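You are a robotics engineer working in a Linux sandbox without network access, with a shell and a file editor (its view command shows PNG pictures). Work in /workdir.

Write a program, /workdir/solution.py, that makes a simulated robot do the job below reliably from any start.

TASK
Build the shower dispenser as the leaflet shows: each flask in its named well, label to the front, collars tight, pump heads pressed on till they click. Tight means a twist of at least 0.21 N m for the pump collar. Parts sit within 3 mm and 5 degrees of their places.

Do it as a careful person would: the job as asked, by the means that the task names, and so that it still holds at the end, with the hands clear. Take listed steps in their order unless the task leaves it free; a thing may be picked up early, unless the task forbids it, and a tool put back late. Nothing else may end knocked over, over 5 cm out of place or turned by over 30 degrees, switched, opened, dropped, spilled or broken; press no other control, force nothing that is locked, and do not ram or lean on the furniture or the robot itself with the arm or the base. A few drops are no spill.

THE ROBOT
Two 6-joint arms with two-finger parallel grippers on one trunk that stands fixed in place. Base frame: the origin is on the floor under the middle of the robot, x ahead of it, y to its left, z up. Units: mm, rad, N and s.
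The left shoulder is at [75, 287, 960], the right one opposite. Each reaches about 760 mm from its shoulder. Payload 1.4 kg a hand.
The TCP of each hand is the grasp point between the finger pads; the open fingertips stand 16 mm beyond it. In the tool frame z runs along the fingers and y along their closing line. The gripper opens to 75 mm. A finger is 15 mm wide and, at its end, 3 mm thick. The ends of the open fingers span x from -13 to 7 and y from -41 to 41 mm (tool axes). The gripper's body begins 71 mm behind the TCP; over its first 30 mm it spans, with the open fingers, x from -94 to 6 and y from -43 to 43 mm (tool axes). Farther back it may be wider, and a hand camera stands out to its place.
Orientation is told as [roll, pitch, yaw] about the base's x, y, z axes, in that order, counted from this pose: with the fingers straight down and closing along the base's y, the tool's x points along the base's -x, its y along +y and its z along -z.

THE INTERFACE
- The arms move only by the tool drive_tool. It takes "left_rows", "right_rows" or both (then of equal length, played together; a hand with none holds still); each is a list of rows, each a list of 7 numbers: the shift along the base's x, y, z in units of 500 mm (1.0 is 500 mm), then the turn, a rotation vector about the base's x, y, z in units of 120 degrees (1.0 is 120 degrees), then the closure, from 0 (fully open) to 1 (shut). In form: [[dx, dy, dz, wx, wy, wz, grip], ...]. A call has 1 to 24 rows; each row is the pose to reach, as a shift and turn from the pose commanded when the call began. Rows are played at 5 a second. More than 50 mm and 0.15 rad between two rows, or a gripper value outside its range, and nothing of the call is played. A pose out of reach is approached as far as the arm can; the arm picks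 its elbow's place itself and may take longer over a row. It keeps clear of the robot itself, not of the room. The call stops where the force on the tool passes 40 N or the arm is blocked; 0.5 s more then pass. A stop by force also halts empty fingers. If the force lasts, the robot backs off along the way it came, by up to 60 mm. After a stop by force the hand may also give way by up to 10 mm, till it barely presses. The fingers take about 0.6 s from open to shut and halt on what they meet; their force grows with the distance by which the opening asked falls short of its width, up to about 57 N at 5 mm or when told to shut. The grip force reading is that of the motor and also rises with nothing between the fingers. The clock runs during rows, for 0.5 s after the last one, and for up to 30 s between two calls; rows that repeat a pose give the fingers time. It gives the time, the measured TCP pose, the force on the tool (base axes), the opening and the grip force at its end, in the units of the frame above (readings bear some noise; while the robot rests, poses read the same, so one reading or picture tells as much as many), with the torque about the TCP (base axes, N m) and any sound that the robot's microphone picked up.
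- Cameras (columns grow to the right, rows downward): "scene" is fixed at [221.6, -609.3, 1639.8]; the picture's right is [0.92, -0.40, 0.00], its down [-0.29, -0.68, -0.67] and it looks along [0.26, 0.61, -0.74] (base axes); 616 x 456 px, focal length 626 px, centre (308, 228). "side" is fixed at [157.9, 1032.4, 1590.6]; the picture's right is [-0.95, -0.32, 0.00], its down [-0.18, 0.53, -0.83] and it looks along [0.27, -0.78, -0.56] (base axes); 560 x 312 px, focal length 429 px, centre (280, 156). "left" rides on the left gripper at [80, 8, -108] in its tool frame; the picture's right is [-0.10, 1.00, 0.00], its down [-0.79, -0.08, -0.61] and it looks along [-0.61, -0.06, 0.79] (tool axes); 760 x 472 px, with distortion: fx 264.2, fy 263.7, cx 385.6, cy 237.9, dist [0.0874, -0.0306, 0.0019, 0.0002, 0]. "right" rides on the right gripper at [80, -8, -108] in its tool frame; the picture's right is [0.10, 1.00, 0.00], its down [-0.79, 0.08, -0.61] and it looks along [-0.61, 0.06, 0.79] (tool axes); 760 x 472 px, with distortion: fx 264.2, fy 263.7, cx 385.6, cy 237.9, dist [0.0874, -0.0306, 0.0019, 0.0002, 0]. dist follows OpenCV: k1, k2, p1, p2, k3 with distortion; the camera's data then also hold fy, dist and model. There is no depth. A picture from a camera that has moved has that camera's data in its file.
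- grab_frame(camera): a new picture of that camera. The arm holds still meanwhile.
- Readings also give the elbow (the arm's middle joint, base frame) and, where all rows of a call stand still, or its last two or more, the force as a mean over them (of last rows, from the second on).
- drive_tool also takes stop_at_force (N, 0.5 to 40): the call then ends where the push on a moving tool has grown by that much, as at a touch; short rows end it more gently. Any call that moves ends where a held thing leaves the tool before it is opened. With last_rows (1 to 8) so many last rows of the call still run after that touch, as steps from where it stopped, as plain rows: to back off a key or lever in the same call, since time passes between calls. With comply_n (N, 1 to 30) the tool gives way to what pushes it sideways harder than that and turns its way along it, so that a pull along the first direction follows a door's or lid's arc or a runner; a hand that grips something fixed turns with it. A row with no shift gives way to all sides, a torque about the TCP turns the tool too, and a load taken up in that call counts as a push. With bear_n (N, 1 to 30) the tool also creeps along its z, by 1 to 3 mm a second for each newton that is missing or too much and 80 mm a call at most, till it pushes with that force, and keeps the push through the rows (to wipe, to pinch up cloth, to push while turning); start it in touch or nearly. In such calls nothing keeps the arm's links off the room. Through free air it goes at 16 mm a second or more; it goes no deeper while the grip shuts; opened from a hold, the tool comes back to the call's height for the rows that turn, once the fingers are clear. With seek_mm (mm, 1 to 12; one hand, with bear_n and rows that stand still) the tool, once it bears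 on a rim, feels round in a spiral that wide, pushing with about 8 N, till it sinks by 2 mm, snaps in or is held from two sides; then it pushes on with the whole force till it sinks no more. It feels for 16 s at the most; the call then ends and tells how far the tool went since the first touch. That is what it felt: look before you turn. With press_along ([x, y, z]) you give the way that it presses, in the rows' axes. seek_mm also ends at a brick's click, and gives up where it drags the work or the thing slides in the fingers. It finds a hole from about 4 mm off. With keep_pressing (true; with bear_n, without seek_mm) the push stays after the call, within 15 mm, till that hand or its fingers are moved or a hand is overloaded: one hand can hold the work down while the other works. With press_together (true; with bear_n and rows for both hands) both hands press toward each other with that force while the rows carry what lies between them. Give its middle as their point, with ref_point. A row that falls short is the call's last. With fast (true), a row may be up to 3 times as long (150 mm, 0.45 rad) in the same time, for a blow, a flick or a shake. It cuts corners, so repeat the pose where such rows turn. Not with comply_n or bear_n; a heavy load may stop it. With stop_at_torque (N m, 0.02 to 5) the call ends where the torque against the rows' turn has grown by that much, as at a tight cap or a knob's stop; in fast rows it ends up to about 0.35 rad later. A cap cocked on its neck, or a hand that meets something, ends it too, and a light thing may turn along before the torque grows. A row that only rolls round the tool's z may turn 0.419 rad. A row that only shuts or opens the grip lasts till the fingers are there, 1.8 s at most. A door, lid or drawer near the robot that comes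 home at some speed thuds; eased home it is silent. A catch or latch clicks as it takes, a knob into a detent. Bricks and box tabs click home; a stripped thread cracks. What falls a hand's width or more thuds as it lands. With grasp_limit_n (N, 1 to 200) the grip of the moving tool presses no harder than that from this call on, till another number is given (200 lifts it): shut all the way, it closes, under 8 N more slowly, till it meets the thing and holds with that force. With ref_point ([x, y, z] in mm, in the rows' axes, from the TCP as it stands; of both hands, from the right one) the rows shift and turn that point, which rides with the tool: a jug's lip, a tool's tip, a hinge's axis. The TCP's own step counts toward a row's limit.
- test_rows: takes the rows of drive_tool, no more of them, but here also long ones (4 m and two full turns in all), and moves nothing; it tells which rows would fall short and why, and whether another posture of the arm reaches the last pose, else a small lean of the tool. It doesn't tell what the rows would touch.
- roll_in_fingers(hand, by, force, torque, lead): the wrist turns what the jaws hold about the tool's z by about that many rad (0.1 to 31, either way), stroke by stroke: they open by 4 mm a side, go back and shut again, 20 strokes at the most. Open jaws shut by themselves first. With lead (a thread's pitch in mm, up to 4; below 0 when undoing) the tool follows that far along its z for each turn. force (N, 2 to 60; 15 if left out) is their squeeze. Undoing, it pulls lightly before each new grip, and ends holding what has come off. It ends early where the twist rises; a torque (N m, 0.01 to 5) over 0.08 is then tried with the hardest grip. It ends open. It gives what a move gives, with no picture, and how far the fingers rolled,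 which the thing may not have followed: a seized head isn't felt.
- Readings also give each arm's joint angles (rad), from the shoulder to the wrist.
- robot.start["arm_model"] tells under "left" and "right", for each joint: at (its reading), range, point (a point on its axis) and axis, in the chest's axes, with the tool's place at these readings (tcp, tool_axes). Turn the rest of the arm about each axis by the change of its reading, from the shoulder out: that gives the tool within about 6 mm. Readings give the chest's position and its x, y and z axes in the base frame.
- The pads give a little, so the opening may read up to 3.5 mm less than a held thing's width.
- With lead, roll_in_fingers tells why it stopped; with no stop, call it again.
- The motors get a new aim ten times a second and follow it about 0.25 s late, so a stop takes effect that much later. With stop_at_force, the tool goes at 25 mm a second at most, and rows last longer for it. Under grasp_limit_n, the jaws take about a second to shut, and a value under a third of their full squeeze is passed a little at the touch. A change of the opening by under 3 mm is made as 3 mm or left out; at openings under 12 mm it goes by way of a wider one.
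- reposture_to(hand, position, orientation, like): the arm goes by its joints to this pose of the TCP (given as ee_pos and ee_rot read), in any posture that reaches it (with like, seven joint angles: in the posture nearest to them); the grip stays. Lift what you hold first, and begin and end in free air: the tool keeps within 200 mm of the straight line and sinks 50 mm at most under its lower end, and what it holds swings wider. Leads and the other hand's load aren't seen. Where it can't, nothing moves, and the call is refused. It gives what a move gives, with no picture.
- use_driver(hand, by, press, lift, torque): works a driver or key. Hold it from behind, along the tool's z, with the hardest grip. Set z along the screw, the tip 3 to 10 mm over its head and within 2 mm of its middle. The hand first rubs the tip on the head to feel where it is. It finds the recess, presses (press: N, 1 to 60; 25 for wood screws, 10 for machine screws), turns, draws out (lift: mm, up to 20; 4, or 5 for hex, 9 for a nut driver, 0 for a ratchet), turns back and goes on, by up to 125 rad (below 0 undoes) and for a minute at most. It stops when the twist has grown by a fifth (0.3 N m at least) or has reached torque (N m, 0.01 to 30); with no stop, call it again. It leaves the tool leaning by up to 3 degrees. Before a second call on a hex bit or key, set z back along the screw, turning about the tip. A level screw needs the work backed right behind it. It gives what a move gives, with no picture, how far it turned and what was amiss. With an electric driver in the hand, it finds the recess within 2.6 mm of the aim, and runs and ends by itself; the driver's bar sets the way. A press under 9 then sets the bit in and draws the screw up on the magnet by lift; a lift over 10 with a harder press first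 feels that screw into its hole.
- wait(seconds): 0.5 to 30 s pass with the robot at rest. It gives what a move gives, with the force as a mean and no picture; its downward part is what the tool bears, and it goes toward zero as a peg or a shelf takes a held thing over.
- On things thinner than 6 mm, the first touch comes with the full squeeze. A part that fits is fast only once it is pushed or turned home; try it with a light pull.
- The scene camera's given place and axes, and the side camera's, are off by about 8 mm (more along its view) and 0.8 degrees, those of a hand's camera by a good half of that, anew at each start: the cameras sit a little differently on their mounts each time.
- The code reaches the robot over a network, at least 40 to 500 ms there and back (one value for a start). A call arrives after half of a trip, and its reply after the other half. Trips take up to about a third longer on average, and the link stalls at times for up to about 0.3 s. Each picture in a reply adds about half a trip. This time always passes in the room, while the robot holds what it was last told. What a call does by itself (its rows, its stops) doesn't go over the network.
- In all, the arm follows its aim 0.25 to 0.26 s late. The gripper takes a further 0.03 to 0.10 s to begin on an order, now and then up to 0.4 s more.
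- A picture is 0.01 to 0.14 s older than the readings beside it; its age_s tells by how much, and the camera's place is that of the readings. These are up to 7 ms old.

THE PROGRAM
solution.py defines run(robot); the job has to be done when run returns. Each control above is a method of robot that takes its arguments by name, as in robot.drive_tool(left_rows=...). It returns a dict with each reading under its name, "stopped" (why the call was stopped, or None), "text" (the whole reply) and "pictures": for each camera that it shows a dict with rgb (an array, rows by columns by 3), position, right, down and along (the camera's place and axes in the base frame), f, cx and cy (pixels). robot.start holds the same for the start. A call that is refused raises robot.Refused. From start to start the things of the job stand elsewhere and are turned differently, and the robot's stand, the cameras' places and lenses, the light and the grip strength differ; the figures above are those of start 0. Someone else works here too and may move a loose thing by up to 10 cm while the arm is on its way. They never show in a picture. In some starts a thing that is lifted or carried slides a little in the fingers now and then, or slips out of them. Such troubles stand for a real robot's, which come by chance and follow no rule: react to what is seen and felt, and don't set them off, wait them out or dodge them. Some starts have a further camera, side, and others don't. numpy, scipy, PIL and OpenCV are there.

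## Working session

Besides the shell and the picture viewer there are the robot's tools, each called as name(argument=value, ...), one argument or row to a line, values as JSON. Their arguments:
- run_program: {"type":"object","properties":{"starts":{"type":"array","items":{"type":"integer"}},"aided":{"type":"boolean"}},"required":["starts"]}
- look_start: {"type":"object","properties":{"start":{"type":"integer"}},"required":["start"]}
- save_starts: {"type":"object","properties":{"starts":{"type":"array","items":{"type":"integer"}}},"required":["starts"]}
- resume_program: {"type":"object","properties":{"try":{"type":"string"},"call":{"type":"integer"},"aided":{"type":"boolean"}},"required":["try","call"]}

Start 0 reads:
clock: 0.0
left_ee_pos: [255.8, 95.2, 1018.0]
left_ee_rot: [-0.007, -0.002, -0.004]
left_wrist_force: [0.5, 0.1, 0.5]
left_ft_torque: [0.0, 0.0, -0.04]
left_width: 75.0
left_grasp_force: 0.0
left_joint angles: [0.705, 0.171, 0.0, 1.487, 1.478, 1.567, 0.702]
left_elbow: [109.1, 257.9, 1220.0]
right_ee_pos: [245.1, -481.4, 981.6]
right_ee_rot: [-0.012, 0.0, -0.002]
right_wrist_force: [-0.4, -0.6, 0.5]
right_ft_torque: [0.01, 0.01, 0.02]
right_width: 75.0
right_grasp_force: 0.0
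right_joint angles: [-0.665, 0.07, 0.0, 1.747, 1.318, 1.58, -0.663]
right_elbow: [90.1, -324.2, 1223.1]
chest position: [-0.0, -0.2, 959.9]
chest axes: [[1.0, 0.0002, 0.0], [-0.0002, 1.0, 0.0], [0.0, 0.0, 1.0]]
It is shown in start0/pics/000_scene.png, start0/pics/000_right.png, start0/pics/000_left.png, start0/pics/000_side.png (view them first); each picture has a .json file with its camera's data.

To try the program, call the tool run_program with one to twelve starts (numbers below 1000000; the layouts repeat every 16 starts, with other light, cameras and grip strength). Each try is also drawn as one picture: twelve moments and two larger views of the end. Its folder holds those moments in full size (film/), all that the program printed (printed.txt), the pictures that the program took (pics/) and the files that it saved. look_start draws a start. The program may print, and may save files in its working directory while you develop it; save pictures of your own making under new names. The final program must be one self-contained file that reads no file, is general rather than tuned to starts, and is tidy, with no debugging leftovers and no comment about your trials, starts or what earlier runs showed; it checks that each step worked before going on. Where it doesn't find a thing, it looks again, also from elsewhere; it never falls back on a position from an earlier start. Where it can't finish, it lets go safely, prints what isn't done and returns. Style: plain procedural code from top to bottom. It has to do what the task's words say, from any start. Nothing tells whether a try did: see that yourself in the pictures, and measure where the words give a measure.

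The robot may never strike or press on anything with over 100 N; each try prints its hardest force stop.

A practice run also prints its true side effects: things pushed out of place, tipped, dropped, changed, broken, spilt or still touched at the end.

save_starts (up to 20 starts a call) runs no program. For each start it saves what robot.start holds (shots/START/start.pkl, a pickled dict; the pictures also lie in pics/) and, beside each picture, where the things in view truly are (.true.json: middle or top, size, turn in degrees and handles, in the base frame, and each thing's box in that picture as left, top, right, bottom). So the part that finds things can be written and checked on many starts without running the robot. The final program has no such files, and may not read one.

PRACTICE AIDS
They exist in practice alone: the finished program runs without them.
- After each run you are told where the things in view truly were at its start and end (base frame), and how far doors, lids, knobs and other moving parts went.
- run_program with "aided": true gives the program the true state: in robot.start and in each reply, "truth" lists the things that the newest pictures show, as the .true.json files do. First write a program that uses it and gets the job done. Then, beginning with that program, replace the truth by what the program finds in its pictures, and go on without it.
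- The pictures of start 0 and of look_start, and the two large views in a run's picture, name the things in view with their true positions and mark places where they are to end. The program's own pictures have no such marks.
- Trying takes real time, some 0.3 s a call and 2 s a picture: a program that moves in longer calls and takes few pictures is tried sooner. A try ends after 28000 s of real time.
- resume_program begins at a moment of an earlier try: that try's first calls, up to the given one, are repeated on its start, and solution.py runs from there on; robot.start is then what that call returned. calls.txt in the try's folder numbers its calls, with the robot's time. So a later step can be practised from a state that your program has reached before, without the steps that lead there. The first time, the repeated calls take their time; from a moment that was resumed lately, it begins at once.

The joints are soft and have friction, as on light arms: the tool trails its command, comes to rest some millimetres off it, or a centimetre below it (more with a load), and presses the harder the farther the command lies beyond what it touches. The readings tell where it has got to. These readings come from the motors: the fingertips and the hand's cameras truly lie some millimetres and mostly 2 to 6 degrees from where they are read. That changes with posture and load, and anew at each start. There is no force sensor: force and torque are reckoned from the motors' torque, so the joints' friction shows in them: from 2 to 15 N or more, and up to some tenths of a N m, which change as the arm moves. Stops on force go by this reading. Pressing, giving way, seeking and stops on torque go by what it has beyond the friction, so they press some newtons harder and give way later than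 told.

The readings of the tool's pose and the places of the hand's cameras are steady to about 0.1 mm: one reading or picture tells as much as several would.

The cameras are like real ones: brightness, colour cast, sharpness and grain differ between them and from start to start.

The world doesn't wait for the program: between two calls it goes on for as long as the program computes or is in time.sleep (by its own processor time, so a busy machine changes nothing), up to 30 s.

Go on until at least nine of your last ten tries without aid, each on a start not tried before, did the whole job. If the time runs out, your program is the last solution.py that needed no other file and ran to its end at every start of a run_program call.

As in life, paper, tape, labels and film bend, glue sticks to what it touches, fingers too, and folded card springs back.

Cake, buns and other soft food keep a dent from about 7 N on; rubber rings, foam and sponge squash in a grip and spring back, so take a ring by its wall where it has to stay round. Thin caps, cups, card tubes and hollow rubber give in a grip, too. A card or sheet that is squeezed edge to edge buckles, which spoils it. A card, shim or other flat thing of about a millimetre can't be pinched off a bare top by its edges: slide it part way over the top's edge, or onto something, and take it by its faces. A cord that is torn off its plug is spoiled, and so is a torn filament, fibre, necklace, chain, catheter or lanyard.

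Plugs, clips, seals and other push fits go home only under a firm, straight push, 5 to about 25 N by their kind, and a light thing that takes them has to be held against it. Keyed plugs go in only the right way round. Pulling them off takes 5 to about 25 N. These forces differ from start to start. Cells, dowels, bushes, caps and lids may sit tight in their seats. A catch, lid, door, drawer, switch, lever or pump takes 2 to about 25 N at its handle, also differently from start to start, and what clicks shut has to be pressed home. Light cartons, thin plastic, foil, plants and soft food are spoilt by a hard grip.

```bash
cd /workdir; ls -laR . | head -50; cat start0/pics/*.json
```

```text
.:
total 16
drwxr-xr-x  4 agent agent 4096 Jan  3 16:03 .
drwxr-xr-x 22 root  root  4096 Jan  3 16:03 ..
drwxr-xr-x  2 agent agent 4096 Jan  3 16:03 pics
drwxr-xr-x  3 agent agent 4096 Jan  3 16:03 start0

./pics:
total 8
drwxr-xr-x 2 agent agent 4096 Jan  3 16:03 .
drwxr-xr-x 4 agent agent 4096 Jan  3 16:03 ..

./start0:
total 12
drwxr-xr-x 3 agent agent 4096 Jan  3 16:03 .
drwxr-xr-x 4 agent agent 4096 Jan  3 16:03 ..
drwxr-xr-x 2 agent agent 4096 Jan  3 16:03 pics

./start0/pics:
total 1668
drwxr-xr-x 2 agent agent   4096 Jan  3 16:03 .
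drwxr-xr-x 3 agent agent   4096 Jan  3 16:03 ..
-rw-r--r-- 1 agent agent    276 Jan  1  1970 000_left.json
-rw-r--r-- 1 agent agent 425613 Jan  1  1970 000_left.png
-rw-r--r-- 1 agent agent    276 Jan  1  1970 000_right.json
-rw-r--r-- 1 agent agent 452447 Jan  1  1970 000_right.png
-rw-r--r-- 1 agent agent    196 Jan  1  1970 000_scene.json
-rw-r--r-- 1 agent agent 470684 Jan  1  1970 000_scene.png
-rw-r--r-- 1 agent agent    197 Jan  1  1970 000_side.json
-rw-r--r-- 1 agent agent 329170 Jan  1  1970 000_side.png
{"position": [176.2, 104.4, 1126.5], "right": [0.1001, 0.9949, -0.0065], "down": [0.7876, -0.0752, 0.6115], "along": [0.6079, -0.0664, -0.7912], "f": 264.2, "cx": 385.6, "cy": 237.9, "fy": 263.7, "dist": [0.0874, -0.0306, 0.0019, 0.0002, 0], "model": "radial", "age_s": 0.073}{"position": [165.3, -487.0, 1089.8], "right": [-0.0961, 0.9953, -0.0116], "down": [0.7884, 0.0832, 0.6095], "along": [0.6075, 0.0494, -0.7928], "f": 264.2, "cx": 385.6, "cy": 237.9, "fy": 263.7, "dist": [0.0874, -0.0306, 0.0019, 0.0002, 0], "model": "radial", "age_s": 0.073}{"position": [221.6, -609.3, 1639.8], "right": [0.9183, -0.3958, 0.0], "down": [-0.2944, -0.683, -0.6685], "along": [0.2646, 0.6139, -0.7438], "f": 625.9, "cx": 308.0, "cy": 228.0, "age_s": 0.071}{"position": [157.9, 1032.4, 1590.6], "right": [-0.9461, -0.3238, 0.0], "down": [-0.1826, 0.5336, -0.8258], "along": [0.2674, -0.7813, -0.564], "f": 428.6, "cx": 280.0, "cy": 156.0, "age_s": 0.097}
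```

View /workdir/start0/pics/000_scene.png

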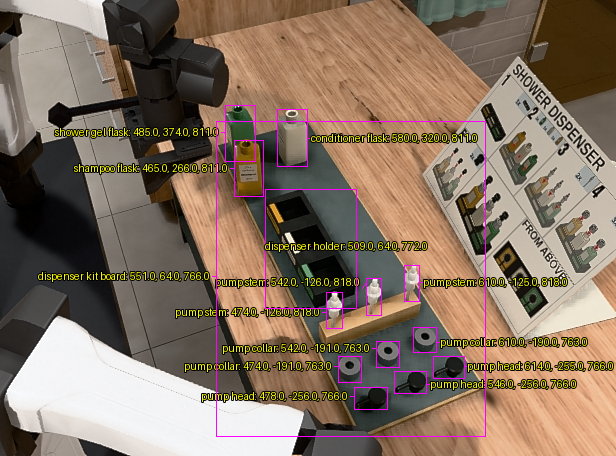

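View /workdir/start0/pics/000_right.png

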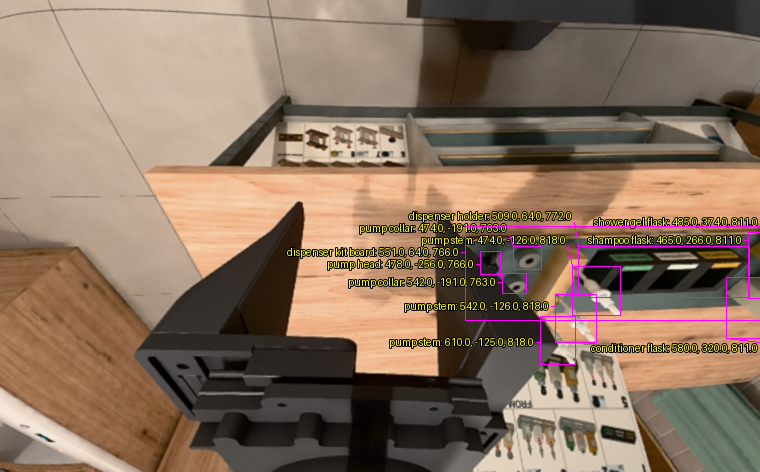

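View /workdir/start0/pics/000_left.png

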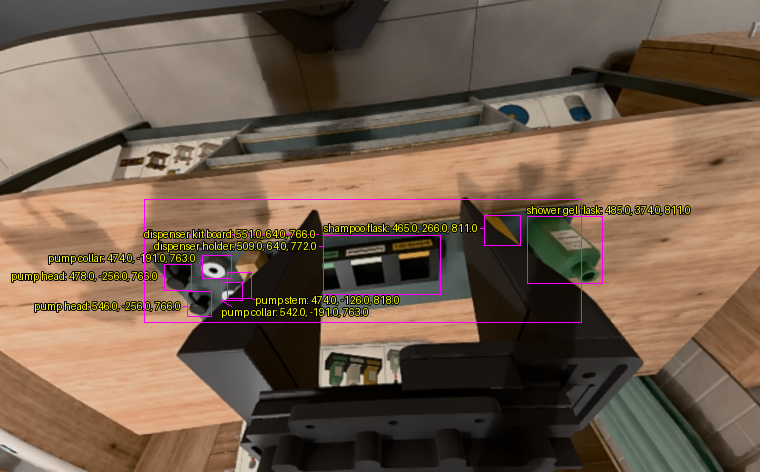

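View /workdir/start0/pics/000_side.png

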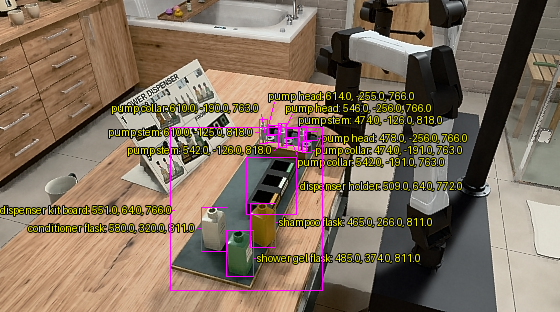

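save_starts(
  starts=[0,1,2,3,4,5,6,7,8,9,10,11,12,13,14,15],
)

```text
shots/0: start.pkl, pics/000_scene.true.json, pics/000_right.true.json, pics/000_left.true.json, pics/000_side.true.json
shots/1: start.pkl, pics/000_scene.true.json, pics/000_right.true.json, pics/000_left.true.json, pics/000_side.true.json
shots/2: start.pkl, pics/000_scene.true.json, pics/000_right.true.json, pics/000_left.true.json, pics/000_side.true.json
shots/3: start.pkl, pics/000_scene.true.json, pics/000_right.true.json, pics/000_left.true.json, pics/000_side.true.json
shots/4: start.pkl, pics/000_scene.true.json, pics/000_right.true.json, pics/000_left.true.json, pics/000_side.true.json
shots/5: start.pkl, pics/000_scene.true.json, pics/000_right.true.json, pics/000_left.true.json, pics/000_side.true.json
shots/6: start.pkl, pics/000_scene.true.json, pics/000_right.true.json, pics/000_left.true.json, pics/000_side.true.json
shots/7: start.pkl, pics/000_scene.true.json, pics/000_right.true.json, pics/000_left.true.json, pics/000_side.true.json
shots/8: start.pkl, pics/000_scene.true.json, pics/000_right.true.json, pics/000_left.true.json, pics/000_side.true.json
shots/9: start.pkl, pics/000_scene.true.json, pics/000_right.true.json, pics/000_left.true.json, pics/000_side.true.json
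shots/10: start.pkl, pics/000_scene.true.json, pics/000_right.true.json, pics/000_left.true.json, pics/000_side.true.json
shots/11: start.pkl, pics/000_scene.true.json, pics/000_right.true.json, pics/000_left.true.json, pics/000_side.true.json
shots/12: start.pkl, pics/000_scene.true.json, pics/000_right.true.json, pics/000_left.true.json, pics/000_side.true.json
shots/13: start.pkl, pics/000_scene.true.json, pics/000_right.true.json, pics/000_left.true.json, pics/000_side.true.json
shots/14: start.pkl, pics/000_scene.true.json, pics/000_right.true.json, pics/000_left.true.json, pics/000_side.true.json
shots/15: start.pkl, pics/000_scene.true.json, pics/000_right.true.json, pics/000_left.true.json, pics/000_side.true.json
```

```bash
cd /workdir; ls shots/0 shots/0/pics; cat shots/0/pics/000_scene.true.json; echo; python3 -c "
import pickle
d=pickle.load(open('shots/0/start.pkl','rb'))
for k,v in d.items():
    if k=='pictures':
        for c,p in v.items(): print(c,{a:(b if a!='rgb' else b.shape) for a,b in p.items()})
    else: print(k,repr(v))
"; nproc; free -g; python3 -V; pip list 2>/dev/null
```

```text
shots/0:
pics
start.pkl

shots/0/pics:
000_left.json
000_left.png
000_left.true.json
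000_right.json
000_right.png
000_right.true.json
000_scene.json
000_scene.png
000_scene.true.json
000_side.json
000_side.png
000_side.true.json
{"time_s": 0.0, "things": [{"name": "shampoo flask", "centre": [465.0, 266.0, 811.0], "size": [49.0, 49.0, 118.0], "yaw": -16.0, "tilt": 0, "foot_top_z": [752.0, 870.0], "box": [234, 140, 263, 196]}, {"name": "pump stem", "centre": [474.0, -126.0, 818.0], "size": [24.0, 24.0, 128.0], "yaw": -90.0, "tilt": 0, "foot_top_z": [754.0, 882.0], "box": [326, 292, 342, 328]}, {"name": "conditioner flask", "centre": [580.0, 320.0, 811.0], "size": [49.0, 49.0, 118.0], "yaw": -90.0, "tilt": 0, "foot_top_z": [752.0, 870.0], "box": [277, 109, 307, 166]}, {"name": "pump stem", "centre": [542.0, -126.0, 818.0], "size": [24.0, 24.0, 128.0], "yaw": -90.0, "tilt": 0, "foot_top_z": [754.0, 882.0], "box": [366, 278, 381, 315]}, {"name": "shower gel flask", "centre": [485.0, 374.0, 811.0], "size": [49.0, 49.0, 118.0], "yaw": -90.0, "tilt": 0, "foot_top_z": [752.0, 870.0], "box": [225, 105, 255, 161]}, {"name": "pump stem", "centre": [610.0, -125.0, 818.0], "size": [24.0, 24.0, 128.0], "yaw": -90.0, "tilt": 0, "foot_top_z": [754.0, 882.0], "box": [404, 265, 419, 301]}, {"name": "pump collar", "centre": [474.0, -191.0, 763.0], "size": [33.0, 33.0, 22.0], "yaw": -90.0, "tilt": 0, "foot_top_z": [752.0, 774.0], "box": [338, 356, 361, 382]}, {"name": "pump head", "centre": [478.0, -256.0, 766.0], "size": [28.0, 51.0, 29.0], "yaw": -90.0, "tilt": 0, "foot_top_z": [752.0, 781.0], "box": [354, 387, 387, 409]}, {"name": "pump collar", "centre": [542.0, -191.0, 763.0], "size": [33.0, 33.0, 22.0], "yaw": -90.0, "tilt": 0, "foot_top_z": [752.0, 774.0], "box": [376, 341, 399, 367]}, {"name": "pump head", "centre": [546.0, -256.0, 766.0], "size": [28.0, 51.0, 29.0],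 "yaw": -90.0, "tilt": 0, "foot_top_z": [752.0, 781.0], "box": [394, 371, 426, 393]}, {"name": "pump collar", "centre": [610.0, -190.0, 763.0], "size": [33.0, 33.0, 22.0], "yaw": -90.0, "tilt": 0, "foot_top_z": [752.0, 774.0], "box": [413, 327, 436, 352]}, {"name": "pump head", "centre": [614.0, -255.0, 766.0], "size": [28.0, 51.0, 29.0], "yaw": -90.0, "tilt": 0, "foot_top_z": [752.0, 781.0], "box": [433, 356, 464, 378]}, {"name": "dispenser holder", "centre": [509.0, 64.0, 772.0], "size": [244.0, 76.0, 40.0], "yaw": -90.0, "tilt": 0, "foot_top_z": [752.0, 792.0], "box": [265, 189, 356, 308]}, {"name": "dispenser kit board", "centre": [551.0, 64.0, 766.0], "size": [720.0, 220.0, 52.0], "yaw": -90.0, "tilt": 0, "foot_top_z": [740.0, 792.0], "box": [216, 121, 485, 436]}]}
stopped None
text 'clock: 0.0\nleft_ee_pos: [255.8, 95.2, 1018.0]\nleft_ee_rot: [-0.007, -0.002, -0.004]\nleft_wrist_force: [0.5, 0.1, 0.5]\nleft_ft_torque: [0.0, 0.0, -0.04]\nleft_width: 75.0\nleft_grasp_force: 0.0\nleft_joint angles: [0.705, 0.171, 0.0, 1.487, 1.478, 1.567, 0.702]\nleft_elbow: [109.1, 257.9, 1220.0]\nright_ee_pos: [245.1, -481.4, 981.6]\nright_ee_rot: [-0.012, 0.0, -0.002]\nright_wrist_force: [-0.4, -0.6, 0.5]\nright_ft_torque: [0.01, 0.01, 0.02]\nright_width: 75.0\nright_grasp_force: 0.0\nright_joint angles: [-0.665, 0.07, 0.0, 1.747, 1.318, 1.58, -0.663]\nright_elbow: [90.1, -324.2, 1223.1]\nchest position: [-0.0, -0.2, 959.9]\nchest axes: [[1.0, 0.0002, 0.0], [-0.0002, 1.0, 0.0], [0.0, 0.0, 1.0]]'
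clock 0.0
left_ee_pos [255.8, 95.2, 1018.0]
left_ee_rot [-0.007, -0.002, -0.004]
left_wrist_force [0.5, 0.1, 0.5]
left_ft_torque [0.0, 0.0, -0.04]
left_width 75.0
left_grasp_force 0.0
left_joint angles [0.705, 0.171, 0.0, 1.487, 1.478, 1.567, 0.702]
left_elbow [109.1, 257.9, 1220.0]
right_ee_pos [245.1, -481.4, 981.6]
right_ee_rot [-0.012, 0.0, -0.002]
right_wrist_force [-0.4, -0.6, 0.5]
right_ft_torque [0.01, 0.01, 0.02]
right_width 75.0
right_grasp_force 0.0
right_joint angles [-0.665, 0.07, 0.0, 1.747, 1.318, 1.58, -0.663]
right_elbow [90.1, -324.2, 1223.1]
chest position [-0.0, -0.2, 959.9]
chest axes [[1.0, 0.0002, 0.0], [-0.0002, 1.0, 0.0], [0.0, 0.0, 1.0]]
scene {'position': array([ 221.6, -609.3, 1639.8]), 'right': array([ 0.9183, -0.3958,  0.    ]), 'down': array([-0.2944, -0.683 , -0.6685]), 'along': array([ 0.2646,  0.6139, -0.7438]), 'f': 625.9, 'cx': 308.0, 'cy': 228.0, 'age_s': 0.071, 'rgb': (456, 616, 3)}
right {'position': array([ 165.3, -487. , 1089.8]), 'right': array([-0.0961,  0.9953, -0.0116]), 'down': array([0.7884, 0.0832, 0.6095]), 'along': array([ 0.6075,  0.0494, -0.7928]), 'f': 264.2, 'cx': 385.6, 'cy': 237.9, 'fy': 263.7, 'dist': array([ 0.0874, -0.0306,  0.0019,  0.0002,  0.    ]), 'model': 'radial', 'age_s': 0.073, 'rgb': (472, 760, 3)}
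left {'position': array([ 176.2,  104.4, 1126.5]), 'right': array([ 0.1001,  0.9949, -0.0065]), 'down': array([ 0.7876, -0.0752,  0.6115]), 'along': array([ 0.6079, -0.0664, -0.7912]), 'f': 264.2, 'cx': 385.6, 'cy': 237.9, 'fy': 263.7, 'dist': array([ 0.0874, -0.0306,  0.0019,  0.0002,  0.    ]), 'model': 'radial', 'age_s': 0.073, 'rgb': (472, 760, 3)}
side {'position': array([ 157.9, 1032.4, 1590.6]), 'right': array([-0.9461, -0.3238,  0.    ]), 'down': array([-0.1826,  0.5336, -0.8258]), 'along': array([ 0.2674, -0.7813, -0.564 ]), 'f': 428.6, 'cx': 280.0, 'cy': 156.0, 'age_s': 0.097, 'rgb': (312, 560, 3)}
arm_model {'left': {'at': [0.70529, 0.17157, 0.00017, 1.48702, 1.47829, 1.56661, 0.70197], 'range': [[-2.58309, 3.01942], [-1.53589, 2.05949], [0.0, 0.0], [0.03491, 3.05433], [-1.53589, 1.53589], [0.03491, 3.10669], [-2.05949, 2.05949]], 'point': [[60.0, 300.0, -40.9], [75.2, 287.0, 0.0], [75.2, 287.0, 0.0], [109.5, 257.8, 260.1], [299.3, 96.2, 298.4], [329.7, 70.4, 224.6], [299.7, 95.7, 189.1]], 'axis': [[0.0, 0.0, -1.0], [0.6483, 0.7614, 0.0], [0.0, 0.0, 0.0], [0.6483, 0.7614, 0.0], [0.6483, 0.7614, 0.0], [0.7614, -0.6483, 0.0047], [-0.0009, 0.0062, 1.0]], 'slides': [False, False, False, False, False, False, False], 'tcp': [255.8, 95.1, 58.1], 'tool_axes': [[-1.0, 0.0033, -0.001], [0.0033, 1.0, -0.0062], [0.0009, -0.0062, -1.0]]}, 'right': {'at': [-0.66497, 0.06964, 0.0, 1.74742, 1.31737, 1.5804, -0.6627], 'range': [[-2.58309, 3.01942], [-1.53589, 2.05949], [0.0, 0.0], [0.03491, 3.05433], [-1.53589, 1.53589], [0.03491, 3.10669], [-2.05949, 2.05949]], 'point': [[60.0, -300.0, -40.9], [75.8, -312.3, 0.0], [75.8, -312.3, 0.0], [90.2, -323.6, 263.4], [288.7, -479.3, 261.8], [320.2, -504.0, 188.1], [289.1, -480.0, 152.5]], 'axis': [[0.0, 0.0, 1.0], [0.617, 0.7869, 0.0],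 [0.0, 0.0, 0.0], [0.617, 0.7869, 0.0], [0.617, 0.7869, 0.0], [-0.7869, 0.617, -0.0071], [-0.0003, -0.0119, -0.9999]], 'slides': [False, False, False, False, False, False, False], 'tcp': [245.0, -481.5, 21.5], 'tool_axes': [[-1.0, 0.0022, 0.0003], [0.0022, 0.9999, -0.0119], [-0.0003, -0.0119, -0.9999]]}}
2
               total        used        free      shared  buff/cache   available
Mem:               3           0           3           0           0           3
Swap:              0           0           0
Python 3.13.15
```

```bash
cd /workdir; python3 -c "
import json,glob,pickle
for s in range(16):
    d=pickle.load(open(f'shots/{s}/start.pkl','rb'))
    print('=====',s,list(d['pictures']), d['left_ee_pos'],d['right_ee_pos'],d['chest position'], d['pictures']['scene']['position'],d['pictures']['scene']['f'],d['pictures']['scene']['rgb'].shape,d['pictures']['left']['f'],d['pictures']['left']['rgb'].shape)
    th={}
    for f in glob.glob(f'shots/{s}/pics/*.true.json'):
        for t in json.load(open(f))['things']:
            th[(t['name'],tuple(t['centre']))]=t
    for k in sorted(th):
        t=th[k]; print('  ',t['name'],t['centre'],t['size'],t['yaw'],t['foot_top_z'],{a:b for a,b in t.items() if a not in('name','centre','size','yaw','foot_top_z','box','tilt')})
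"; python3 -c "import cv2,scipy,numpy;print(cv2.__version__,scipy.__version__,numpy.__version__)"; python3 -c "import torch" ; python3 -c "import sklearn"; python3 -c "import matplotlib"; which gcc
```

```text
===== 0 ['scene', 'right', 'left', 'side'] [255.8, 95.2, 1018.0] [245.1, -481.4, 981.6] [-0.0, -0.2, 959.9] [ 221.6 -609.3 1639.8] 625.9 (456, 616, 3) 264.2 (472, 760, 3)
   conditioner flask [580.0, 320.0, 811.0] [49.0, 49.0, 118.0] -90.0 [752.0, 870.0] {}
   dispenser holder [509.0, 64.0, 772.0] [244.0, 76.0, 40.0] -90.0 [752.0, 792.0] {}
   dispenser kit board [551.0, 64.0, 766.0] [720.0, 220.0, 52.0] -90.0 [740.0, 792.0] {}
   pump collar [474.0, -191.0, 763.0] [33.0, 33.0, 22.0] -90.0 [752.0, 774.0] {}
   pump collar [542.0, -191.0, 763.0] [33.0, 33.0, 22.0] -90.0 [752.0, 774.0] {}
   pump collar [610.0, -190.0, 763.0] [33.0, 33.0, 22.0] -90.0 [752.0, 774.0] {}
   pump head [478.0, -256.0, 766.0] [28.0, 51.0, 29.0] -90.0 [752.0, 781.0] {}
   pump head [546.0, -256.0, 766.0] [28.0, 51.0, 29.0] -90.0 [752.0, 781.0] {}
   pump head [614.0, -255.0, 766.0] [28.0, 51.0, 29.0] -90.0 [752.0, 781.0] {}
   pump stem [474.0, -126.0, 818.0] [24.0, 24.0, 128.0] -90.0 [754.0, 882.0] {}
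   pump stem [542.0, -126.0, 818.0] [24.0, 24.0, 128.0] -90.0 [754.0, 882.0] {}
   pump stem [610.0, -125.0, 818.0] [24.0, 24.0, 128.0] -90.0 [754.0, 882.0] {}
   shampoo flask [465.0, 266.0, 811.0] [49.0, 49.0, 118.0] -16.0 [752.0, 870.0] {}
   shower gel flask [485.0, 374.0, 811.0] [49.0, 49.0, 118.0] -90.0 [752.0, 870.0] {}
===== 1 ['scene', 'right', 'left', 'side'] [315.4, 109.0, 981.4] [246.1, -479.3, 980.5] [0.0, -0.0, 959.9] [ 290.2 -577.6 1705.3] 620.7 (456, 616, 3) 264.2 (472, 760, 3)
   conditioner flask [619.0, 324.0, 811.0] [49.0, 49.0, 118.0] -115.0 [752.0, 870.0] {}
   dispenser holder [521.0, 69.0, 772.0] [244.0, 76.0, 40.0] -92.0 [752.0, 792.0] {}
   dispenser kit board [563.0, 68.0, 766.0] [720.0, 220.0, 52.0] -92.0 [740.0, 792.0] {}
   pump collar [477.0, -185.0, 763.0] [33.0, 33.0, 22.0] -92.0 [752.0, 774.0] {}
   pump collar [545.0, -187.0, 763.0] [33.0, 33.0, 22.0] -92.0 [752.0, 774.0] {}
   pump collar [593.0, -188.0, 763.0] [33.0, 33.0, 22.0] -15.0 [752.0, 774.0] {}
   pump head [478.0, -250.0, 766.0] [28.0, 51.0, 29.0] -92.0 [752.0, 781.0] {}
   pump head [546.0, -252.0, 766.0] [28.0, 51.0, 29.0] -92.0 [752.0, 781.0] {}
   pump head [614.0, -254.0, 766.0] [28.0, 51.0, 29.0] -92.0 [752.0, 781.0] {}
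   pump stem [479.0, -120.0, 818.0] [24.0, 24.0, 128.0] -92.0 [754.0, 882.0] {}
   pump stem [547.0, -122.0, 818.0] [24.0, 24.0, 128.0] -92.0 [754.0, 882.0] {}
   pump stem [615.0, -124.0, 818.0] [24.0, 24.0, 128.0] -92.0 [754.0, 882.0] {}
   shampoo flask [487.0, 262.0, 811.0] [49.0, 49.0, 118.0] -67.0 [752.0, 870.0] {}
   shower gel flask [508.0, 380.0, 811.0] [49.0, 49.0, 118.0] -92.0 [752.0, 870.0] {}
===== 2 ['scene', 'right', 'left', 'side'] [258.1, 88.9, 1027.9] [253.0, -471.5, 1007.8] [-0.1, 0.0, 960.2] [ 201.4  734.7 1408.7] 553.7 (456, 616, 3) 264.2 (472, 760, 3)
   conditioner flask [602.0, 338.0, 811.0] [49.0, 49.0, 118.0] -95.0 [752.0, 870.0] {}
   dispenser holder [508.0, 90.0, 772.0] [244.0, 76.0, 40.0] -95.0 [752.0, 792.0] {}
   dispenser kit board [550.0, 86.0, 766.0] [720.0, 220.0, 52.0] -95.0 [740.0, 792.0] {}
   pump collar [451.0, -161.0, 763.0] [33.0, 33.0, 22.0] -95.0 [752.0, 774.0] {}
   pump collar [519.0, -167.0, 763.0] [33.0, 33.0, 22.0] -95.0 [752.0, 774.0] {}
   pump collar [586.0, -173.0, 763.0] [33.0, 33.0, 22.0] -95.0 [752.0, 774.0] {}
   pump head [449.0, -226.0, 766.0] [28.0, 51.0, 29.0] -95.0 [752.0, 781.0] {}
   pump head [517.0, -232.0, 766.0] [28.0, 51.0, 29.0] -95.0 [752.0, 781.0] {}
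   pump head [584.0, -238.0, 766.0] [28.0, 51.0, 29.0] -95.0 [752.0, 781.0] {}
   pump stem [456.0, -97.0, 818.0] [24.0, 24.0, 128.0] -95.0 [754.0, 882.0] {}
   pump stem [524.0, -102.0, 818.0] [24.0, 24.0, 128.0] -95.0 [754.0, 882.0] {}
   pump stem [592.0, -108.0, 818.0] [24.0, 24.0, 128.0] -95.0 [754.0, 882.0] {}
   shampoo flask [502.0, 291.0, 811.0] [49.0, 49.0, 118.0] -95.0 [752.0, 870.0] {}
   shower gel flask [512.0, 400.0, 811.0] [49.0, 49.0, 118.0] -95.0 [752.0, 870.0] {}
===== 3 ['scene', 'right', 'left', 'side'] [318.1, 102.0, 981.2] [254.0, -470.2, 979.7] [0.2, -0.1, 960.0] [ 587.5 -712.  1600.5] 613.9 (456, 616, 3) 264.2 (472, 760, 3)
   conditioner flask [537.0, 351.0, 811.0] [49.0, 49.0, 118.0] -86.0 [752.0, 870.0] {}
   dispenser holder [482.0, 92.0, 772.0] [244.0, 76.0, 40.0] -86.0 [752.0, 792.0] {}
   dispenser kit board [524.0, 95.0, 766.0] [720.0, 220.0, 52.0] -86.0 [740.0, 792.0] {}
   pump collar [463.0, -165.0, 763.0] [33.0, 33.0, 22.0] -86.0 [752.0, 774.0] {}
   pump collar [530.0, -160.0, 763.0] [33.0, 33.0, 22.0] -86.0 [752.0, 774.0] {}
   pump collar [605.0, -164.0, 763.0] [33.0, 33.0, 22.0] 48.0 [752.0, 774.0] {}
   pump head [470.0, -229.0, 766.0] [28.0, 51.0, 29.0] -86.0 [752.0, 781.0] {}
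   pump head [538.0, -225.0, 766.0] [28.0, 51.0, 29.0] -86.0 [752.0, 781.0] {}
   pump head [606.0, -221.0, 766.0] [28.0, 51.0, 29.0] -86.0 [752.0, 781.0] {}
   pump stem [458.0, -100.0, 818.0] [24.0, 24.0, 128.0] -86.0 [754.0, 882.0] {}
   pump stem [526.0, -95.0, 818.0] [24.0, 24.0, 128.0] -86.0 [754.0, 882.0] {}
   pump stem [594.0, -91.0, 818.0] [24.0, 24.0, 128.0] -86.0 [754.0, 882.0] {}
   shampoo flask [446.0, 290.0, 811.0] [49.0, 49.0, 118.0] -86.0 [752.0, 870.0] {}
   shower gel flask [435.0, 389.0, 811.0] [49.0, 49.0, 118.0] 2.0 [752.0, 870.0] {}
===== 4 ['scene', 'right', 'left', 'side'] [263.4, 71.3, 981.2] [249.2, -476.8, 1005.8] [-0.0, -0.0, 960.2] [ 302.8  939.5 1807.8] 626.4 (456, 616, 3) 264.2 (472, 760, 3)
   conditioner flask [570.0, 333.0, 811.0] [49.0, 49.0, 118.0] -88.0 [752.0, 870.0] {}
   dispenser holder [505.0, 77.0, 772.0] [244.0, 76.0, 40.0] -88.0 [752.0, 792.0] {}
   dispenser kit board [547.0, 78.0, 766.0] [720.0, 220.0, 52.0] -88.0 [740.0, 792.0] {}
   pump collar [476.0, -179.0, 763.0] [33.0, 33.0, 22.0] -88.0 [752.0, 774.0] {}
   pump collar [544.0, -177.0, 763.0] [33.0, 33.0, 22.0] -88.0 [752.0, 774.0] {}
   pump collar [612.0, -176.0, 763.0] [33.0, 33.0, 22.0] -88.0 [752.0, 774.0] {}
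   pump head [492.0, -270.0, 766.0] [28.0, 51.0, 29.0] 16.0 [752.0, 781.0] {}
   pump head [549.0, -242.0, 766.0] [28.0, 51.0, 29.0] -88.0 [752.0, 781.0] {}
   pump head [646.0, -238.0, 766.0] [28.0, 51.0, 29.0] 167.0 [752.0, 781.0] {}
   pump stem [474.0, -114.0, 818.0] [24.0, 24.0, 128.0] -88.0 [754.0, 882.0] {}
   pump stem [542.0, -112.0, 818.0] [24.0, 24.0, 128.0] -88.0 [754.0, 882.0] {}
   pump stem [610.0, -111.0, 818.0] [24.0, 24.0, 128.0] -88.0 [754.0, 882.0] {}
   shampoo flask [477.0, 276.0, 811.0] [49.0, 49.0, 118.0] -88.0 [752.0, 870.0] {}
   shower gel flask [474.0, 386.0, 811.0] [49.0, 49.0, 118.0] -88.0 [752.0, 870.0] {}
===== 5 ['scene', 'right', 'left', 'side'] [311.3, 118.1, 981.5] [245.3, -479.0, 981.2] [0.1, 0.2, 960.0] [ 244.5  891.9 1788.2] 626.4 (456, 616, 3) 264.2 (472, 760, 3)
   conditioner flask [622.0, 312.0, 811.0] [49.0, 49.0, 118.0] -96.0 [752.0, 870.0] {}
   dispenser holder [522.0, 67.0, 772.0] [244.0, 76.0, 40.0] -96.0 [752.0, 792.0] {}
   dispenser kit board [564.0, 62.0, 766.0] [720.0, 220.0, 52.0] -96.0 [740.0, 792.0] {}
   pump collar [458.0, -182.0, 763.0] [33.0, 33.0, 22.0] -96.0 [752.0, 774.0] {}
   pump collar [525.0, -190.0, 763.0] [33.0, 33.0, 22.0] -96.0 [752.0, 774.0] {}
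   pump collar [593.0, -197.0, 763.0] [33.0, 33.0, 22.0] -96.0 [752.0, 774.0] {}
   pump head [454.0, -247.0, 766.0] [28.0, 51.0, 29.0] -96.0 [752.0, 781.0] {}
   pump head [521.0, -255.0, 766.0] [28.0, 51.0, 29.0] -96.0 [752.0, 781.0] {}
   pump head [589.0, -262.0, 766.0] [28.0, 51.0, 29.0] -96.0 [752.0, 781.0] {}
   pump stem [465.0, -118.0, 818.0] [24.0, 24.0, 128.0] -96.0 [754.0, 882.0] {}
   pump stem [533.0, -125.0, 818.0] [24.0, 24.0, 128.0] -96.0 [754.0, 882.0] {}
   pump stem [600.0, -133.0, 818.0] [24.0, 24.0, 128.0] -96.0 [754.0, 882.0] {}
   shampoo flask [504.0, 269.0, 811.0] [49.0, 49.0, 118.0] -81.0 [752.0, 870.0] {}
   shower gel flask [534.0, 378.0, 811.0] [49.0, 49.0, 118.0] -96.0 [752.0, 870.0] {}
===== 6 ['scene', 'right', 'left', 'side'] [272.6, 1.9, 981.3] [300.5, -255.6, 1018.3] [-0.0, 0.0, 960.0] [ 224.7  629.7 1353.1] 558.0 (456, 616, 3) 264.2 (472, 760, 3)
   conditioner flask [602.0, 200.0, 811.0] [49.0, 49.0, 118.0] -93.0 [752.0, 870.0] {}
   dispenser holder [517.0, -51.0, 772.0] [244.0, 76.0, 40.0] -93.0 [752.0, 792.0] {}
   dispenser kit board [559.0, -53.0, 766.0] [720.0, 220.0, 52.0] -93.0 [740.0, 792.0] {}
   pump collar [468.0, -304.0, 763.0] [33.0, 33.0, 22.0] -93.0 [752.0, 774.0] {}
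   pump collar [549.0, -305.0, 763.0] [33.0, 33.0, 22.0] -28.0 [752.0, 774.0] {}
   pump collar [603.0, -295.0, 763.0] [33.0, 33.0, 22.0] 7.0 [752.0, 774.0] {}
   pump head [468.0, -369.0, 766.0] [28.0, 51.0, 29.0] -93.0 [752.0, 781.0] {}
   pump head [533.0, -374.0, 766.0] [28.0, 51.0, 29.0] 34.0 [752.0, 781.0] {}
   pump head [604.0, -376.0, 766.0] [28.0, 51.0, 29.0] -93.0 [752.0, 781.0] {}
   pump stem [472.0, -239.0, 818.0] [24.0, 24.0, 128.0] -93.0 [754.0, 882.0] {}
   pump stem [539.0, -242.0, 818.0] [24.0, 24.0, 128.0] -93.0 [754.0, 882.0] {}
   pump stem [607.0, -246.0, 818.0] [24.0, 24.0, 128.0] -93.0 [754.0, 882.0] {}
   shampoo flask [504.0, 150.0, 811.0] [49.0, 49.0, 118.0] -93.0 [752.0, 870.0] {}
   shower gel flask [510.0, 260.0, 811.0] [49.0, 49.0, 118.0] -93.0 [752.0, 870.0] {}
===== 7 ['scene', 'right', 'left', 'side'] [273.5, 7.2, 981.2] [203.2, -516.1, 981.5] [0.2, -0.1, 959.8] [ 402.9 -860.7 1495.7] 600.1 (456, 616, 3) 264.2 (472, 760, 3)
   conditioner flask [598.0, 203.0, 811.0] [49.0, 49.0, 118.0] -94.0 [752.0, 870.0] {}
   dispenser holder [511.0, -47.0, 772.0] [244.0, 76.0, 40.0] -94.0 [752.0, 792.0] {}
   dispenser kit board [552.0, -49.0, 766.0] [720.0, 220.0, 52.0] -94.0 [740.0, 792.0] {}
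   pump collar [459.0, -299.0, 763.0] [33.0, 33.0, 22.0] -94.0 [752.0, 774.0] {}
   pump collar [527.0, -318.0, 763.0] [33.0, 33.0, 22.0] -111.0 [752.0, 774.0] {}
   pump collar [595.0, -307.0, 763.0] [33.0, 33.0, 22.0] -94.0 [752.0, 774.0] {}
   pump head [461.0, -365.0, 766.0] [28.0, 51.0, 29.0] 87.0 [752.0, 781.0] {}
   pump head [526.0, -368.0, 766.0] [28.0, 51.0, 29.0] -94.0 [752.0, 781.0] {}
   pump head [594.0, -372.0, 766.0] [28.0, 51.0, 29.0] -94.0 [752.0, 781.0] {}
   pump stem [463.0, -234.0, 818.0] [24.0, 24.0, 128.0] -94.0 [754.0, 882.0] {}
   pump stem [531.0, -238.0, 818.0] [24.0, 24.0, 128.0] -94.0 [754.0, 882.0] {}
   pump stem [599.0, -242.0, 818.0] [24.0, 24.0, 128.0] -94.0 [754.0, 882.0] {}
   shampoo flask [500.0, 154.0, 811.0] [49.0, 49.0, 118.0] -94.0 [752.0, 870.0] {}
   shower gel flask [507.0, 264.0, 811.0] [49.0, 49.0, 118.0] -94.0 [752.0, 870.0] {}
===== 8 ['scene', 'right', 'left', 'side'] [265.4, 64.1, 981.1] [229.2, -497.6, 981.3] [0.1, -0.0, 960.1] [ 312.4  526.3 1657.9] 506.0 (456, 616, 3) 264.2 (472, 760, 3)
   conditioner flask [560.0, 277.0, 811.0] [49.0, 49.0, 118.0] -88.0 [752.0, 870.0] {}
   dispenser holder [495.0, 21.0, 772.0] [244.0, 76.0, 40.0] -88.0 [752.0, 792.0] {}
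   dispenser kit board [537.0, 22.0, 766.0] [720.0, 220.0, 52.0] -88.0 [740.0, 792.0] {}
   pump collar [483.0, -234.0, 763.0] [33.0, 33.0, 22.0] -116.0 [752.0, 774.0] {}
   pump collar [534.0, -233.0, 763.0] [33.0, 33.0, 22.0] -88.0 [752.0, 774.0] {}
   pump collar [593.0, -216.0, 763.0] [33.0, 33.0, 22.0] -160.0 [752.0, 774.0] {}
   pump head [471.0, -300.0, 766.0] [28.0, 51.0, 29.0] -88.0 [752.0, 781.0] {}
   pump head [539.0, -298.0, 766.0] [28.0, 51.0, 29.0] -88.0 [752.0, 781.0] {}
   pump head [607.0, -296.0, 766.0] [28.0, 51.0, 29.0] -88.0 [752.0, 781.0] {}
   pump stem [464.0, -170.0, 818.0] [24.0, 24.0, 128.0] -88.0 [754.0, 882.0] {}
   pump stem [532.0, -168.0, 818.0] [24.0, 24.0, 128.0] -88.0 [754.0, 882.0] {}
   pump stem [600.0, -167.0, 818.0] [24.0, 24.0, 128.0] -88.0 [754.0, 882.0] {}
   shampoo flask [466.0, 220.0, 811.0] [49.0, 49.0, 118.0] -88.0 [752.0, 870.0] {}
   shower gel flask [444.0, 313.0, 811.0] [49.0, 49.0, 118.0] -143.0 [752.0, 870.0] {}
===== 9 ['scene', 'right', 'left', 'side'] [266.4, 62.3, 981.0] [330.9, -215.1, 981.0] [0.2, 0.1, 960.1] [ 243.1  662.5 1898. ] 626.4 (456, 616, 3) 264.2 (472, 760, 3)
   conditioner flask [580.0, 282.0, 811.0] [49.0, 49.0, 118.0] -90.0 [752.0, 870.0] {}
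   dispenser holder [506.0, 27.0, 772.0] [244.0, 76.0, 40.0] -90.0 [752.0, 792.0] {}
   dispenser kit board [548.0, 27.0, 766.0] [720.0, 220.0, 52.0] -90.0 [740.0, 792.0] {}
   pump collar [468.0, -228.0, 763.0] [33.0, 33.0, 22.0] -90.0 [752.0, 774.0] {}
   pump collar [536.0, -228.0, 763.0] [33.0, 33.0, 22.0] -90.0 [752.0, 774.0] {}
   pump collar [611.0, -244.0, 763.0] [33.0, 33.0, 22.0] -119.0 [752.0, 774.0] {}
   pump head [465.0, -304.0, 766.0] [28.0, 51.0, 29.0] 173.0 [752.0, 781.0] {}
   pump head [539.0, -293.0, 766.0] [28.0, 51.0, 29.0] -90.0 [752.0, 781.0] {}
   pump head [607.0, -294.0, 766.0] [28.0, 51.0, 29.0] -90.0 [752.0, 781.0] {}
   pump stem [469.0, -163.0, 818.0] [24.0, 24.0, 128.0] -90.0 [754.0, 882.0] {}
   pump stem [537.0, -163.0, 818.0] [24.0, 24.0, 128.0] -90.0 [754.0, 882.0] {}
   pump stem [605.0, -164.0, 818.0] [24.0, 24.0, 128.0] -90.0 [754.0, 882.0] {}
   shampoo flask [485.0, 227.0, 811.0] [49.0, 49.0, 118.0] -90.0 [752.0, 870.0] {}
   shower gel flask [491.0, 322.0, 811.0] [49.0, 49.0, 118.0] 131.0 [752.0, 870.0] {}
===== 10 ['scene', 'right', 'left', 'side'] [263.6, 73.9, 1025.5] [241.3, -482.8, 980.6] [-0.1, -0.1, 960.0] [ 215.3  694.4 2003.2] 626.4 (456, 616, 3) 264.2 (472, 760, 3)
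   conditioner flask [565.0, 312.0, 811.0] [49.0, 49.0, 118.0] -88.0 [752.0, 870.0] {}
   dispenser holder [503.0, 55.0, 772.0] [244.0, 76.0, 40.0] -88.0 [752.0, 792.0] {}
   dispenser kit board [545.0, 56.0, 766.0] [720.0, 220.0, 52.0] -88.0 [740.0, 792.0] {}
   pump collar [476.0, -201.0, 763.0] [33.0, 33.0, 22.0] -88.0 [752.0, 774.0] {}
   pump collar [533.0, -190.0, 763.0] [33.0, 33.0, 22.0] -68.0 [752.0, 774.0] {}
   pump collar [629.0, -199.0, 763.0] [33.0, 33.0, 22.0] -95.0 [752.0, 774.0] {}
   pump head [482.0, -266.0, 766.0] [28.0, 51.0, 29.0] -88.0 [752.0, 781.0] {}
   pump head [550.0, -264.0, 766.0] [28.0, 51.0, 29.0] -88.0 [752.0, 781.0] {}
   pump head [618.0, -261.0, 766.0] [28.0, 51.0, 29.0] -88.0 [752.0, 781.0] {}
   pump stem [474.0, -136.0, 818.0] [24.0, 24.0, 128.0] -88.0 [754.0, 882.0] {}
   pump stem [542.0, -134.0, 818.0] [24.0, 24.0, 128.0] -88.0 [754.0, 882.0] {}
   pump stem [610.0, -131.0, 818.0] [24.0, 24.0, 128.0] -88.0 [754.0, 882.0] {}
   shampoo flask [472.0, 254.0, 811.0] [49.0, 49.0, 118.0] -88.0 [752.0, 870.0] {}
   shower gel flask [474.0, 380.0, 811.0] [49.0, 49.0, 118.0] 67.0 [752.0, 870.0] {}
===== 11 ['scene', 'right', 'left', 'side'] [260.8, 79.2, 1008.5] [244.9, -474.9, 1026.1] [0.1, 0.0, 960.1] [ 227.2  619.6 1561.1] 553.1 (456, 616, 3) 264.2 (472, 760, 3)
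   conditioner flask [609.0, 322.0, 811.0] [49.0, 49.0, 118.0] -96.0 [752.0, 870.0] {}
   dispenser holder [512.0, 75.0, 772.0] [244.0, 76.0, 40.0] -96.0 [752.0, 792.0] {}
   dispenser kit board [554.0, 71.0, 766.0] [720.0, 220.0, 52.0] -96.0 [740.0, 792.0] {}
   pump collar [452.0, -175.0, 763.0] [33.0, 33.0, 22.0] -96.0 [752.0, 774.0] {}
   pump collar [519.0, -182.0, 763.0] [33.0, 33.0, 22.0] -96.0 [752.0, 774.0] {}
   pump collar [579.0, -173.0, 763.0] [33.0, 33.0, 22.0] -133.0 [752.0, 774.0] {}
   pump head [449.0, -240.0, 766.0] [28.0, 51.0, 29.0] -96.0 [752.0, 781.0] {}
   pump head [514.0, -256.0, 766.0] [28.0, 51.0, 29.0] -163.0 [752.0, 781.0] {}
   pump head [584.0, -254.0, 766.0] [28.0, 51.0, 29.0] -96.0 [752.0, 781.0] {}
   pump stem [458.0, -111.0, 818.0] [24.0, 24.0, 128.0] -96.0 [754.0, 882.0] {}
   pump stem [526.0, -117.0, 818.0] [24.0, 24.0, 128.0] -96.0 [754.0, 882.0] {}
   pump stem [593.0, -124.0, 818.0] [24.0, 24.0, 128.0] -96.0 [754.0, 882.0] {}
   shampoo flask [509.0, 276.0, 811.0] [49.0, 49.0, 118.0] -96.0 [752.0, 870.0] {}
   shower gel flask [520.0, 386.0, 811.0] [49.0, 49.0, 118.0] -96.0 [752.0, 870.0] {}
===== 12 ['scene', 'right', 'left', 'side'] [266.5, 60.9, 981.0] [241.3, -483.7, 1012.2] [-0.1, 0.0, 960.0] [ 629.2 -870.6 1450.4] 626.4 (456, 616, 3) 264.2 (472, 760, 3)
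   conditioner flask [560.0, 313.0, 811.0] [49.0, 49.0, 118.0] -87.0 [752.0, 870.0] {}
   dispenser holder [502.0, 55.0, 772.0] [244.0, 76.0, 40.0] -87.0 [752.0, 792.0] {}
   dispenser kit board [544.0, 57.0, 766.0] [720.0, 220.0, 52.0] -87.0 [740.0, 792.0] {}
   pump collar [480.0, -202.0, 763.0] [33.0, 33.0, 22.0] -87.0 [752.0, 774.0] {}
   pump collar [548.0, -198.0, 763.0] [33.0, 33.0, 22.0] -87.0 [752.0, 774.0] {}
   pump collar [615.0, -195.0, 763.0] [33.0, 33.0, 22.0] -87.0 [752.0, 774.0] {}
   pump head [494.0, -266.0, 766.0] [28.0, 51.0, 29.0] 22.0 [752.0, 781.0] {}
   pump head [554.0, -263.0, 766.0] [28.0, 51.0, 29.0] -87.0 [752.0, 781.0] {}
   pump head [622.0, -259.0, 766.0] [28.0, 51.0, 29.0] -87.0 [752.0, 781.0] {}
   pump stem [476.0, -137.0, 818.0] [24.0, 24.0, 128.0] -87.0 [754.0, 882.0] {}
   pump stem [544.0, -133.0, 818.0] [24.0, 24.0, 128.0] -87.0 [754.0, 882.0] {}
   pump stem [612.0, -130.0, 818.0] [24.0, 24.0, 128.0] -87.0 [754.0, 882.0] {}
   shampoo flask [468.0, 253.0, 811.0] [49.0, 49.0, 118.0] -87.0 [752.0, 870.0] {}
   shower gel flask [462.0, 363.0, 811.0] [49.0, 49.0, 118.0] -87.0 [752.0, 870.0] {}
===== 13 ['scene', 'right', 'left', 'side'] [272.3, 30.1, 980.9] [299.1, -257.9, 981.0] [0.1, -0.0, 959.9] [ 476.2 -640.6 1533.2] 479.8 (456, 616, 3) 264.2 (472, 760, 3)
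   conditioner flask [596.0, 239.0, 811.0] [49.0, 49.0, 118.0] -96.0 [752.0, 870.0] {}
   dispenser holder [498.0, -7.0, 772.0] [244.0, 76.0, 40.0] -96.0 [752.0, 792.0] {}
   dispenser kit board [540.0, -11.0, 766.0] [720.0, 220.0, 52.0] -96.0 [740.0, 792.0] {}
   pump collar [451.0, -272.0, 763.0] [33.0, 33.0, 22.0] 105.0 [752.0, 774.0] {}
   pump collar [504.0, -264.0, 763.0] [33.0, 33.0, 22.0] -96.0 [752.0, 774.0] {}
   pump collar [571.0, -271.0, 763.0] [33.0, 33.0, 22.0] -96.0 [752.0, 774.0] {}
   pump head [433.0, -322.0, 766.0] [28.0, 51.0, 29.0] -96.0 [752.0, 781.0] {}
   pump head [500.0, -329.0, 766.0] [28.0, 51.0, 29.0] -96.0 [752.0, 781.0] {}
   pump head [571.0, -346.0, 766.0] [28.0, 51.0, 29.0] -160.0 [752.0, 781.0] {}
   pump stem [443.0, -192.0, 818.0] [24.0, 24.0, 128.0] -96.0 [754.0, 882.0] {}
   pump stem [510.0, -199.0, 818.0] [24.0, 24.0, 128.0] -96.0 [754.0, 882.0] {}
   pump stem [578.0, -206.0, 818.0] [24.0, 24.0, 128.0] -96.0 [754.0, 882.0] {}
   shampoo flask [489.0, 176.0, 811.0] [49.0, 49.0, 118.0] 96.0 [752.0, 870.0] {}
   shower gel flask [507.0, 304.0, 811.0] [49.0, 49.0, 118.0] -96.0 [752.0, 870.0] {}
===== 14 ['scene', 'right', 'left', 'side'] [262.1, 75.4, 981.3] [231.4, -491.2, 981.0] [0.1, -0.1, 959.8] [ 381.3 -688.8 1651.2] 600.6 (456, 616, 3) 264.2 (472, 760, 3)
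   conditioner flask [633.0, 263.0, 811.0] [49.0, 49.0, 118.0] 138.0 [752.0, 870.0] {}
   dispenser holder [514.0, 34.0, 772.0] [244.0, 76.0, 40.0] -97.0 [752.0, 792.0] {}
   dispenser kit board [556.0, 29.0, 766.0] [720.0, 220.0, 52.0] -97.0 [740.0, 792.0] {}
   pump collar [466.0, -228.0, 763.0] [33.0, 33.0, 22.0] 95.0 [752.0, 774.0] {}
   pump collar [516.0, -223.0, 763.0] [33.0, 33.0, 22.0] -97.0 [752.0, 774.0] {}
   pump collar [583.0, -231.0, 763.0] [33.0, 33.0, 22.0] -97.0 [752.0, 774.0] {}
   pump head [444.0, -280.0, 766.0] [28.0, 51.0, 29.0] -97.0 [752.0, 781.0] {}
   pump head [511.0, -288.0, 766.0] [28.0, 51.0, 29.0] -97.0 [752.0, 781.0] {}
   pump head [579.0, -296.0, 766.0] [28.0, 51.0, 29.0] -97.0 [752.0, 781.0] {}
   pump stem [456.0, -151.0, 818.0] [24.0, 24.0, 128.0] -97.0 [754.0, 882.0] {}
   pump stem [523.0, -159.0, 818.0] [24.0, 24.0, 128.0] -97.0 [754.0, 882.0] {}
   pump stem [591.0, -167.0, 818.0] [24.0, 24.0, 128.0] -97.0 [754.0, 882.0] {}
   shampoo flask [496.0, 231.0, 811.0] [49.0, 49.0, 118.0] 168.0 [752.0, 870.0] {}
   shower gel flask [521.0, 351.0, 811.0] [49.0, 49.0, 118.0] -166.0 [752.0, 870.0] {}
===== 15 ['scene', 'right', 'left', 'side'] [307.6, 129.3, 981.2] [252.6, -471.4, 980.4] [-0.1, 0.1, 960.2] [ 444.1  797.7 1459.3] 543.8 (456, 616, 3) 264.2 (472, 760, 3)
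   conditioner flask [531.0, 349.0, 811.0] [49.0, 49.0, 118.0] -85.0 [752.0, 870.0] {}
   dispenser holder [483.0, 89.0, 772.0] [244.0, 76.0, 40.0] -85.0 [752.0, 792.0] {}
   dispenser kit board [525.0, 93.0, 766.0] [720.0, 220.0, 52.0] -85.0 [740.0, 792.0] {}
   pump collar [471.0, -168.0, 763.0] [33.0, 33.0, 22.0] -85.0 [752.0, 774.0] {}
   pump collar [539.0, -162.0, 763.0] [33.0, 33.0, 22.0] -85.0 [752.0, 774.0] {}
   pump collar [622.0, -168.0, 763.0] [33.0, 33.0, 22.0] -50.0 [752.0, 774.0] {}
   pump head [481.0, -233.0, 766.0] [28.0, 51.0, 29.0] -85.0 [752.0, 781.0] {}
   pump head [548.0, -226.0, 766.0] [28.0, 51.0, 29.0] -85.0 [752.0, 781.0] {}
   pump head [616.0, -220.0, 766.0] [28.0, 51.0, 29.0] -85.0 [752.0, 781.0] {}
   pump stem [465.0, -104.0, 818.0] [24.0, 24.0, 128.0] -85.0 [754.0, 882.0] {}
   pump stem [533.0, -97.0, 818.0] [24.0, 24.0, 128.0] -85.0 [754.0, 882.0] {}
   pump stem [601.0, -91.0, 818.0] [24.0, 24.0, 128.0] -85.0 [754.0, 882.0] {}
   shampoo flask [442.0, 286.0, 811.0] [49.0, 49.0, 118.0] -85.0 [752.0, 870.0] {}
   shower gel flask [444.0, 388.0, 811.0] [49.0, 49.0, 118.0] -108.0 [752.0, 870.0] {}
4.12.0 1.16.1 2.3.5Traceback (most recent call last):
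  File "<string>", line 1, in <module>
    import torch
ModuleNotFoundError: No module named 'torch'
Traceback (most recent call last):
  File "<string>", line 1, in <module>
    import sklearn
ModuleNotFoundError: No module named 'sklearn'
Traceback (most recent call last):
  File "<string>", line 1, in <module>
    import matplotlib
ModuleNotFoundError: No module named 'matplotlib'
which: no gcc in (/usr/local/sbin:/usr/local/bin:/usr/sbin:/usr/bin:/sbin:/bin)
```

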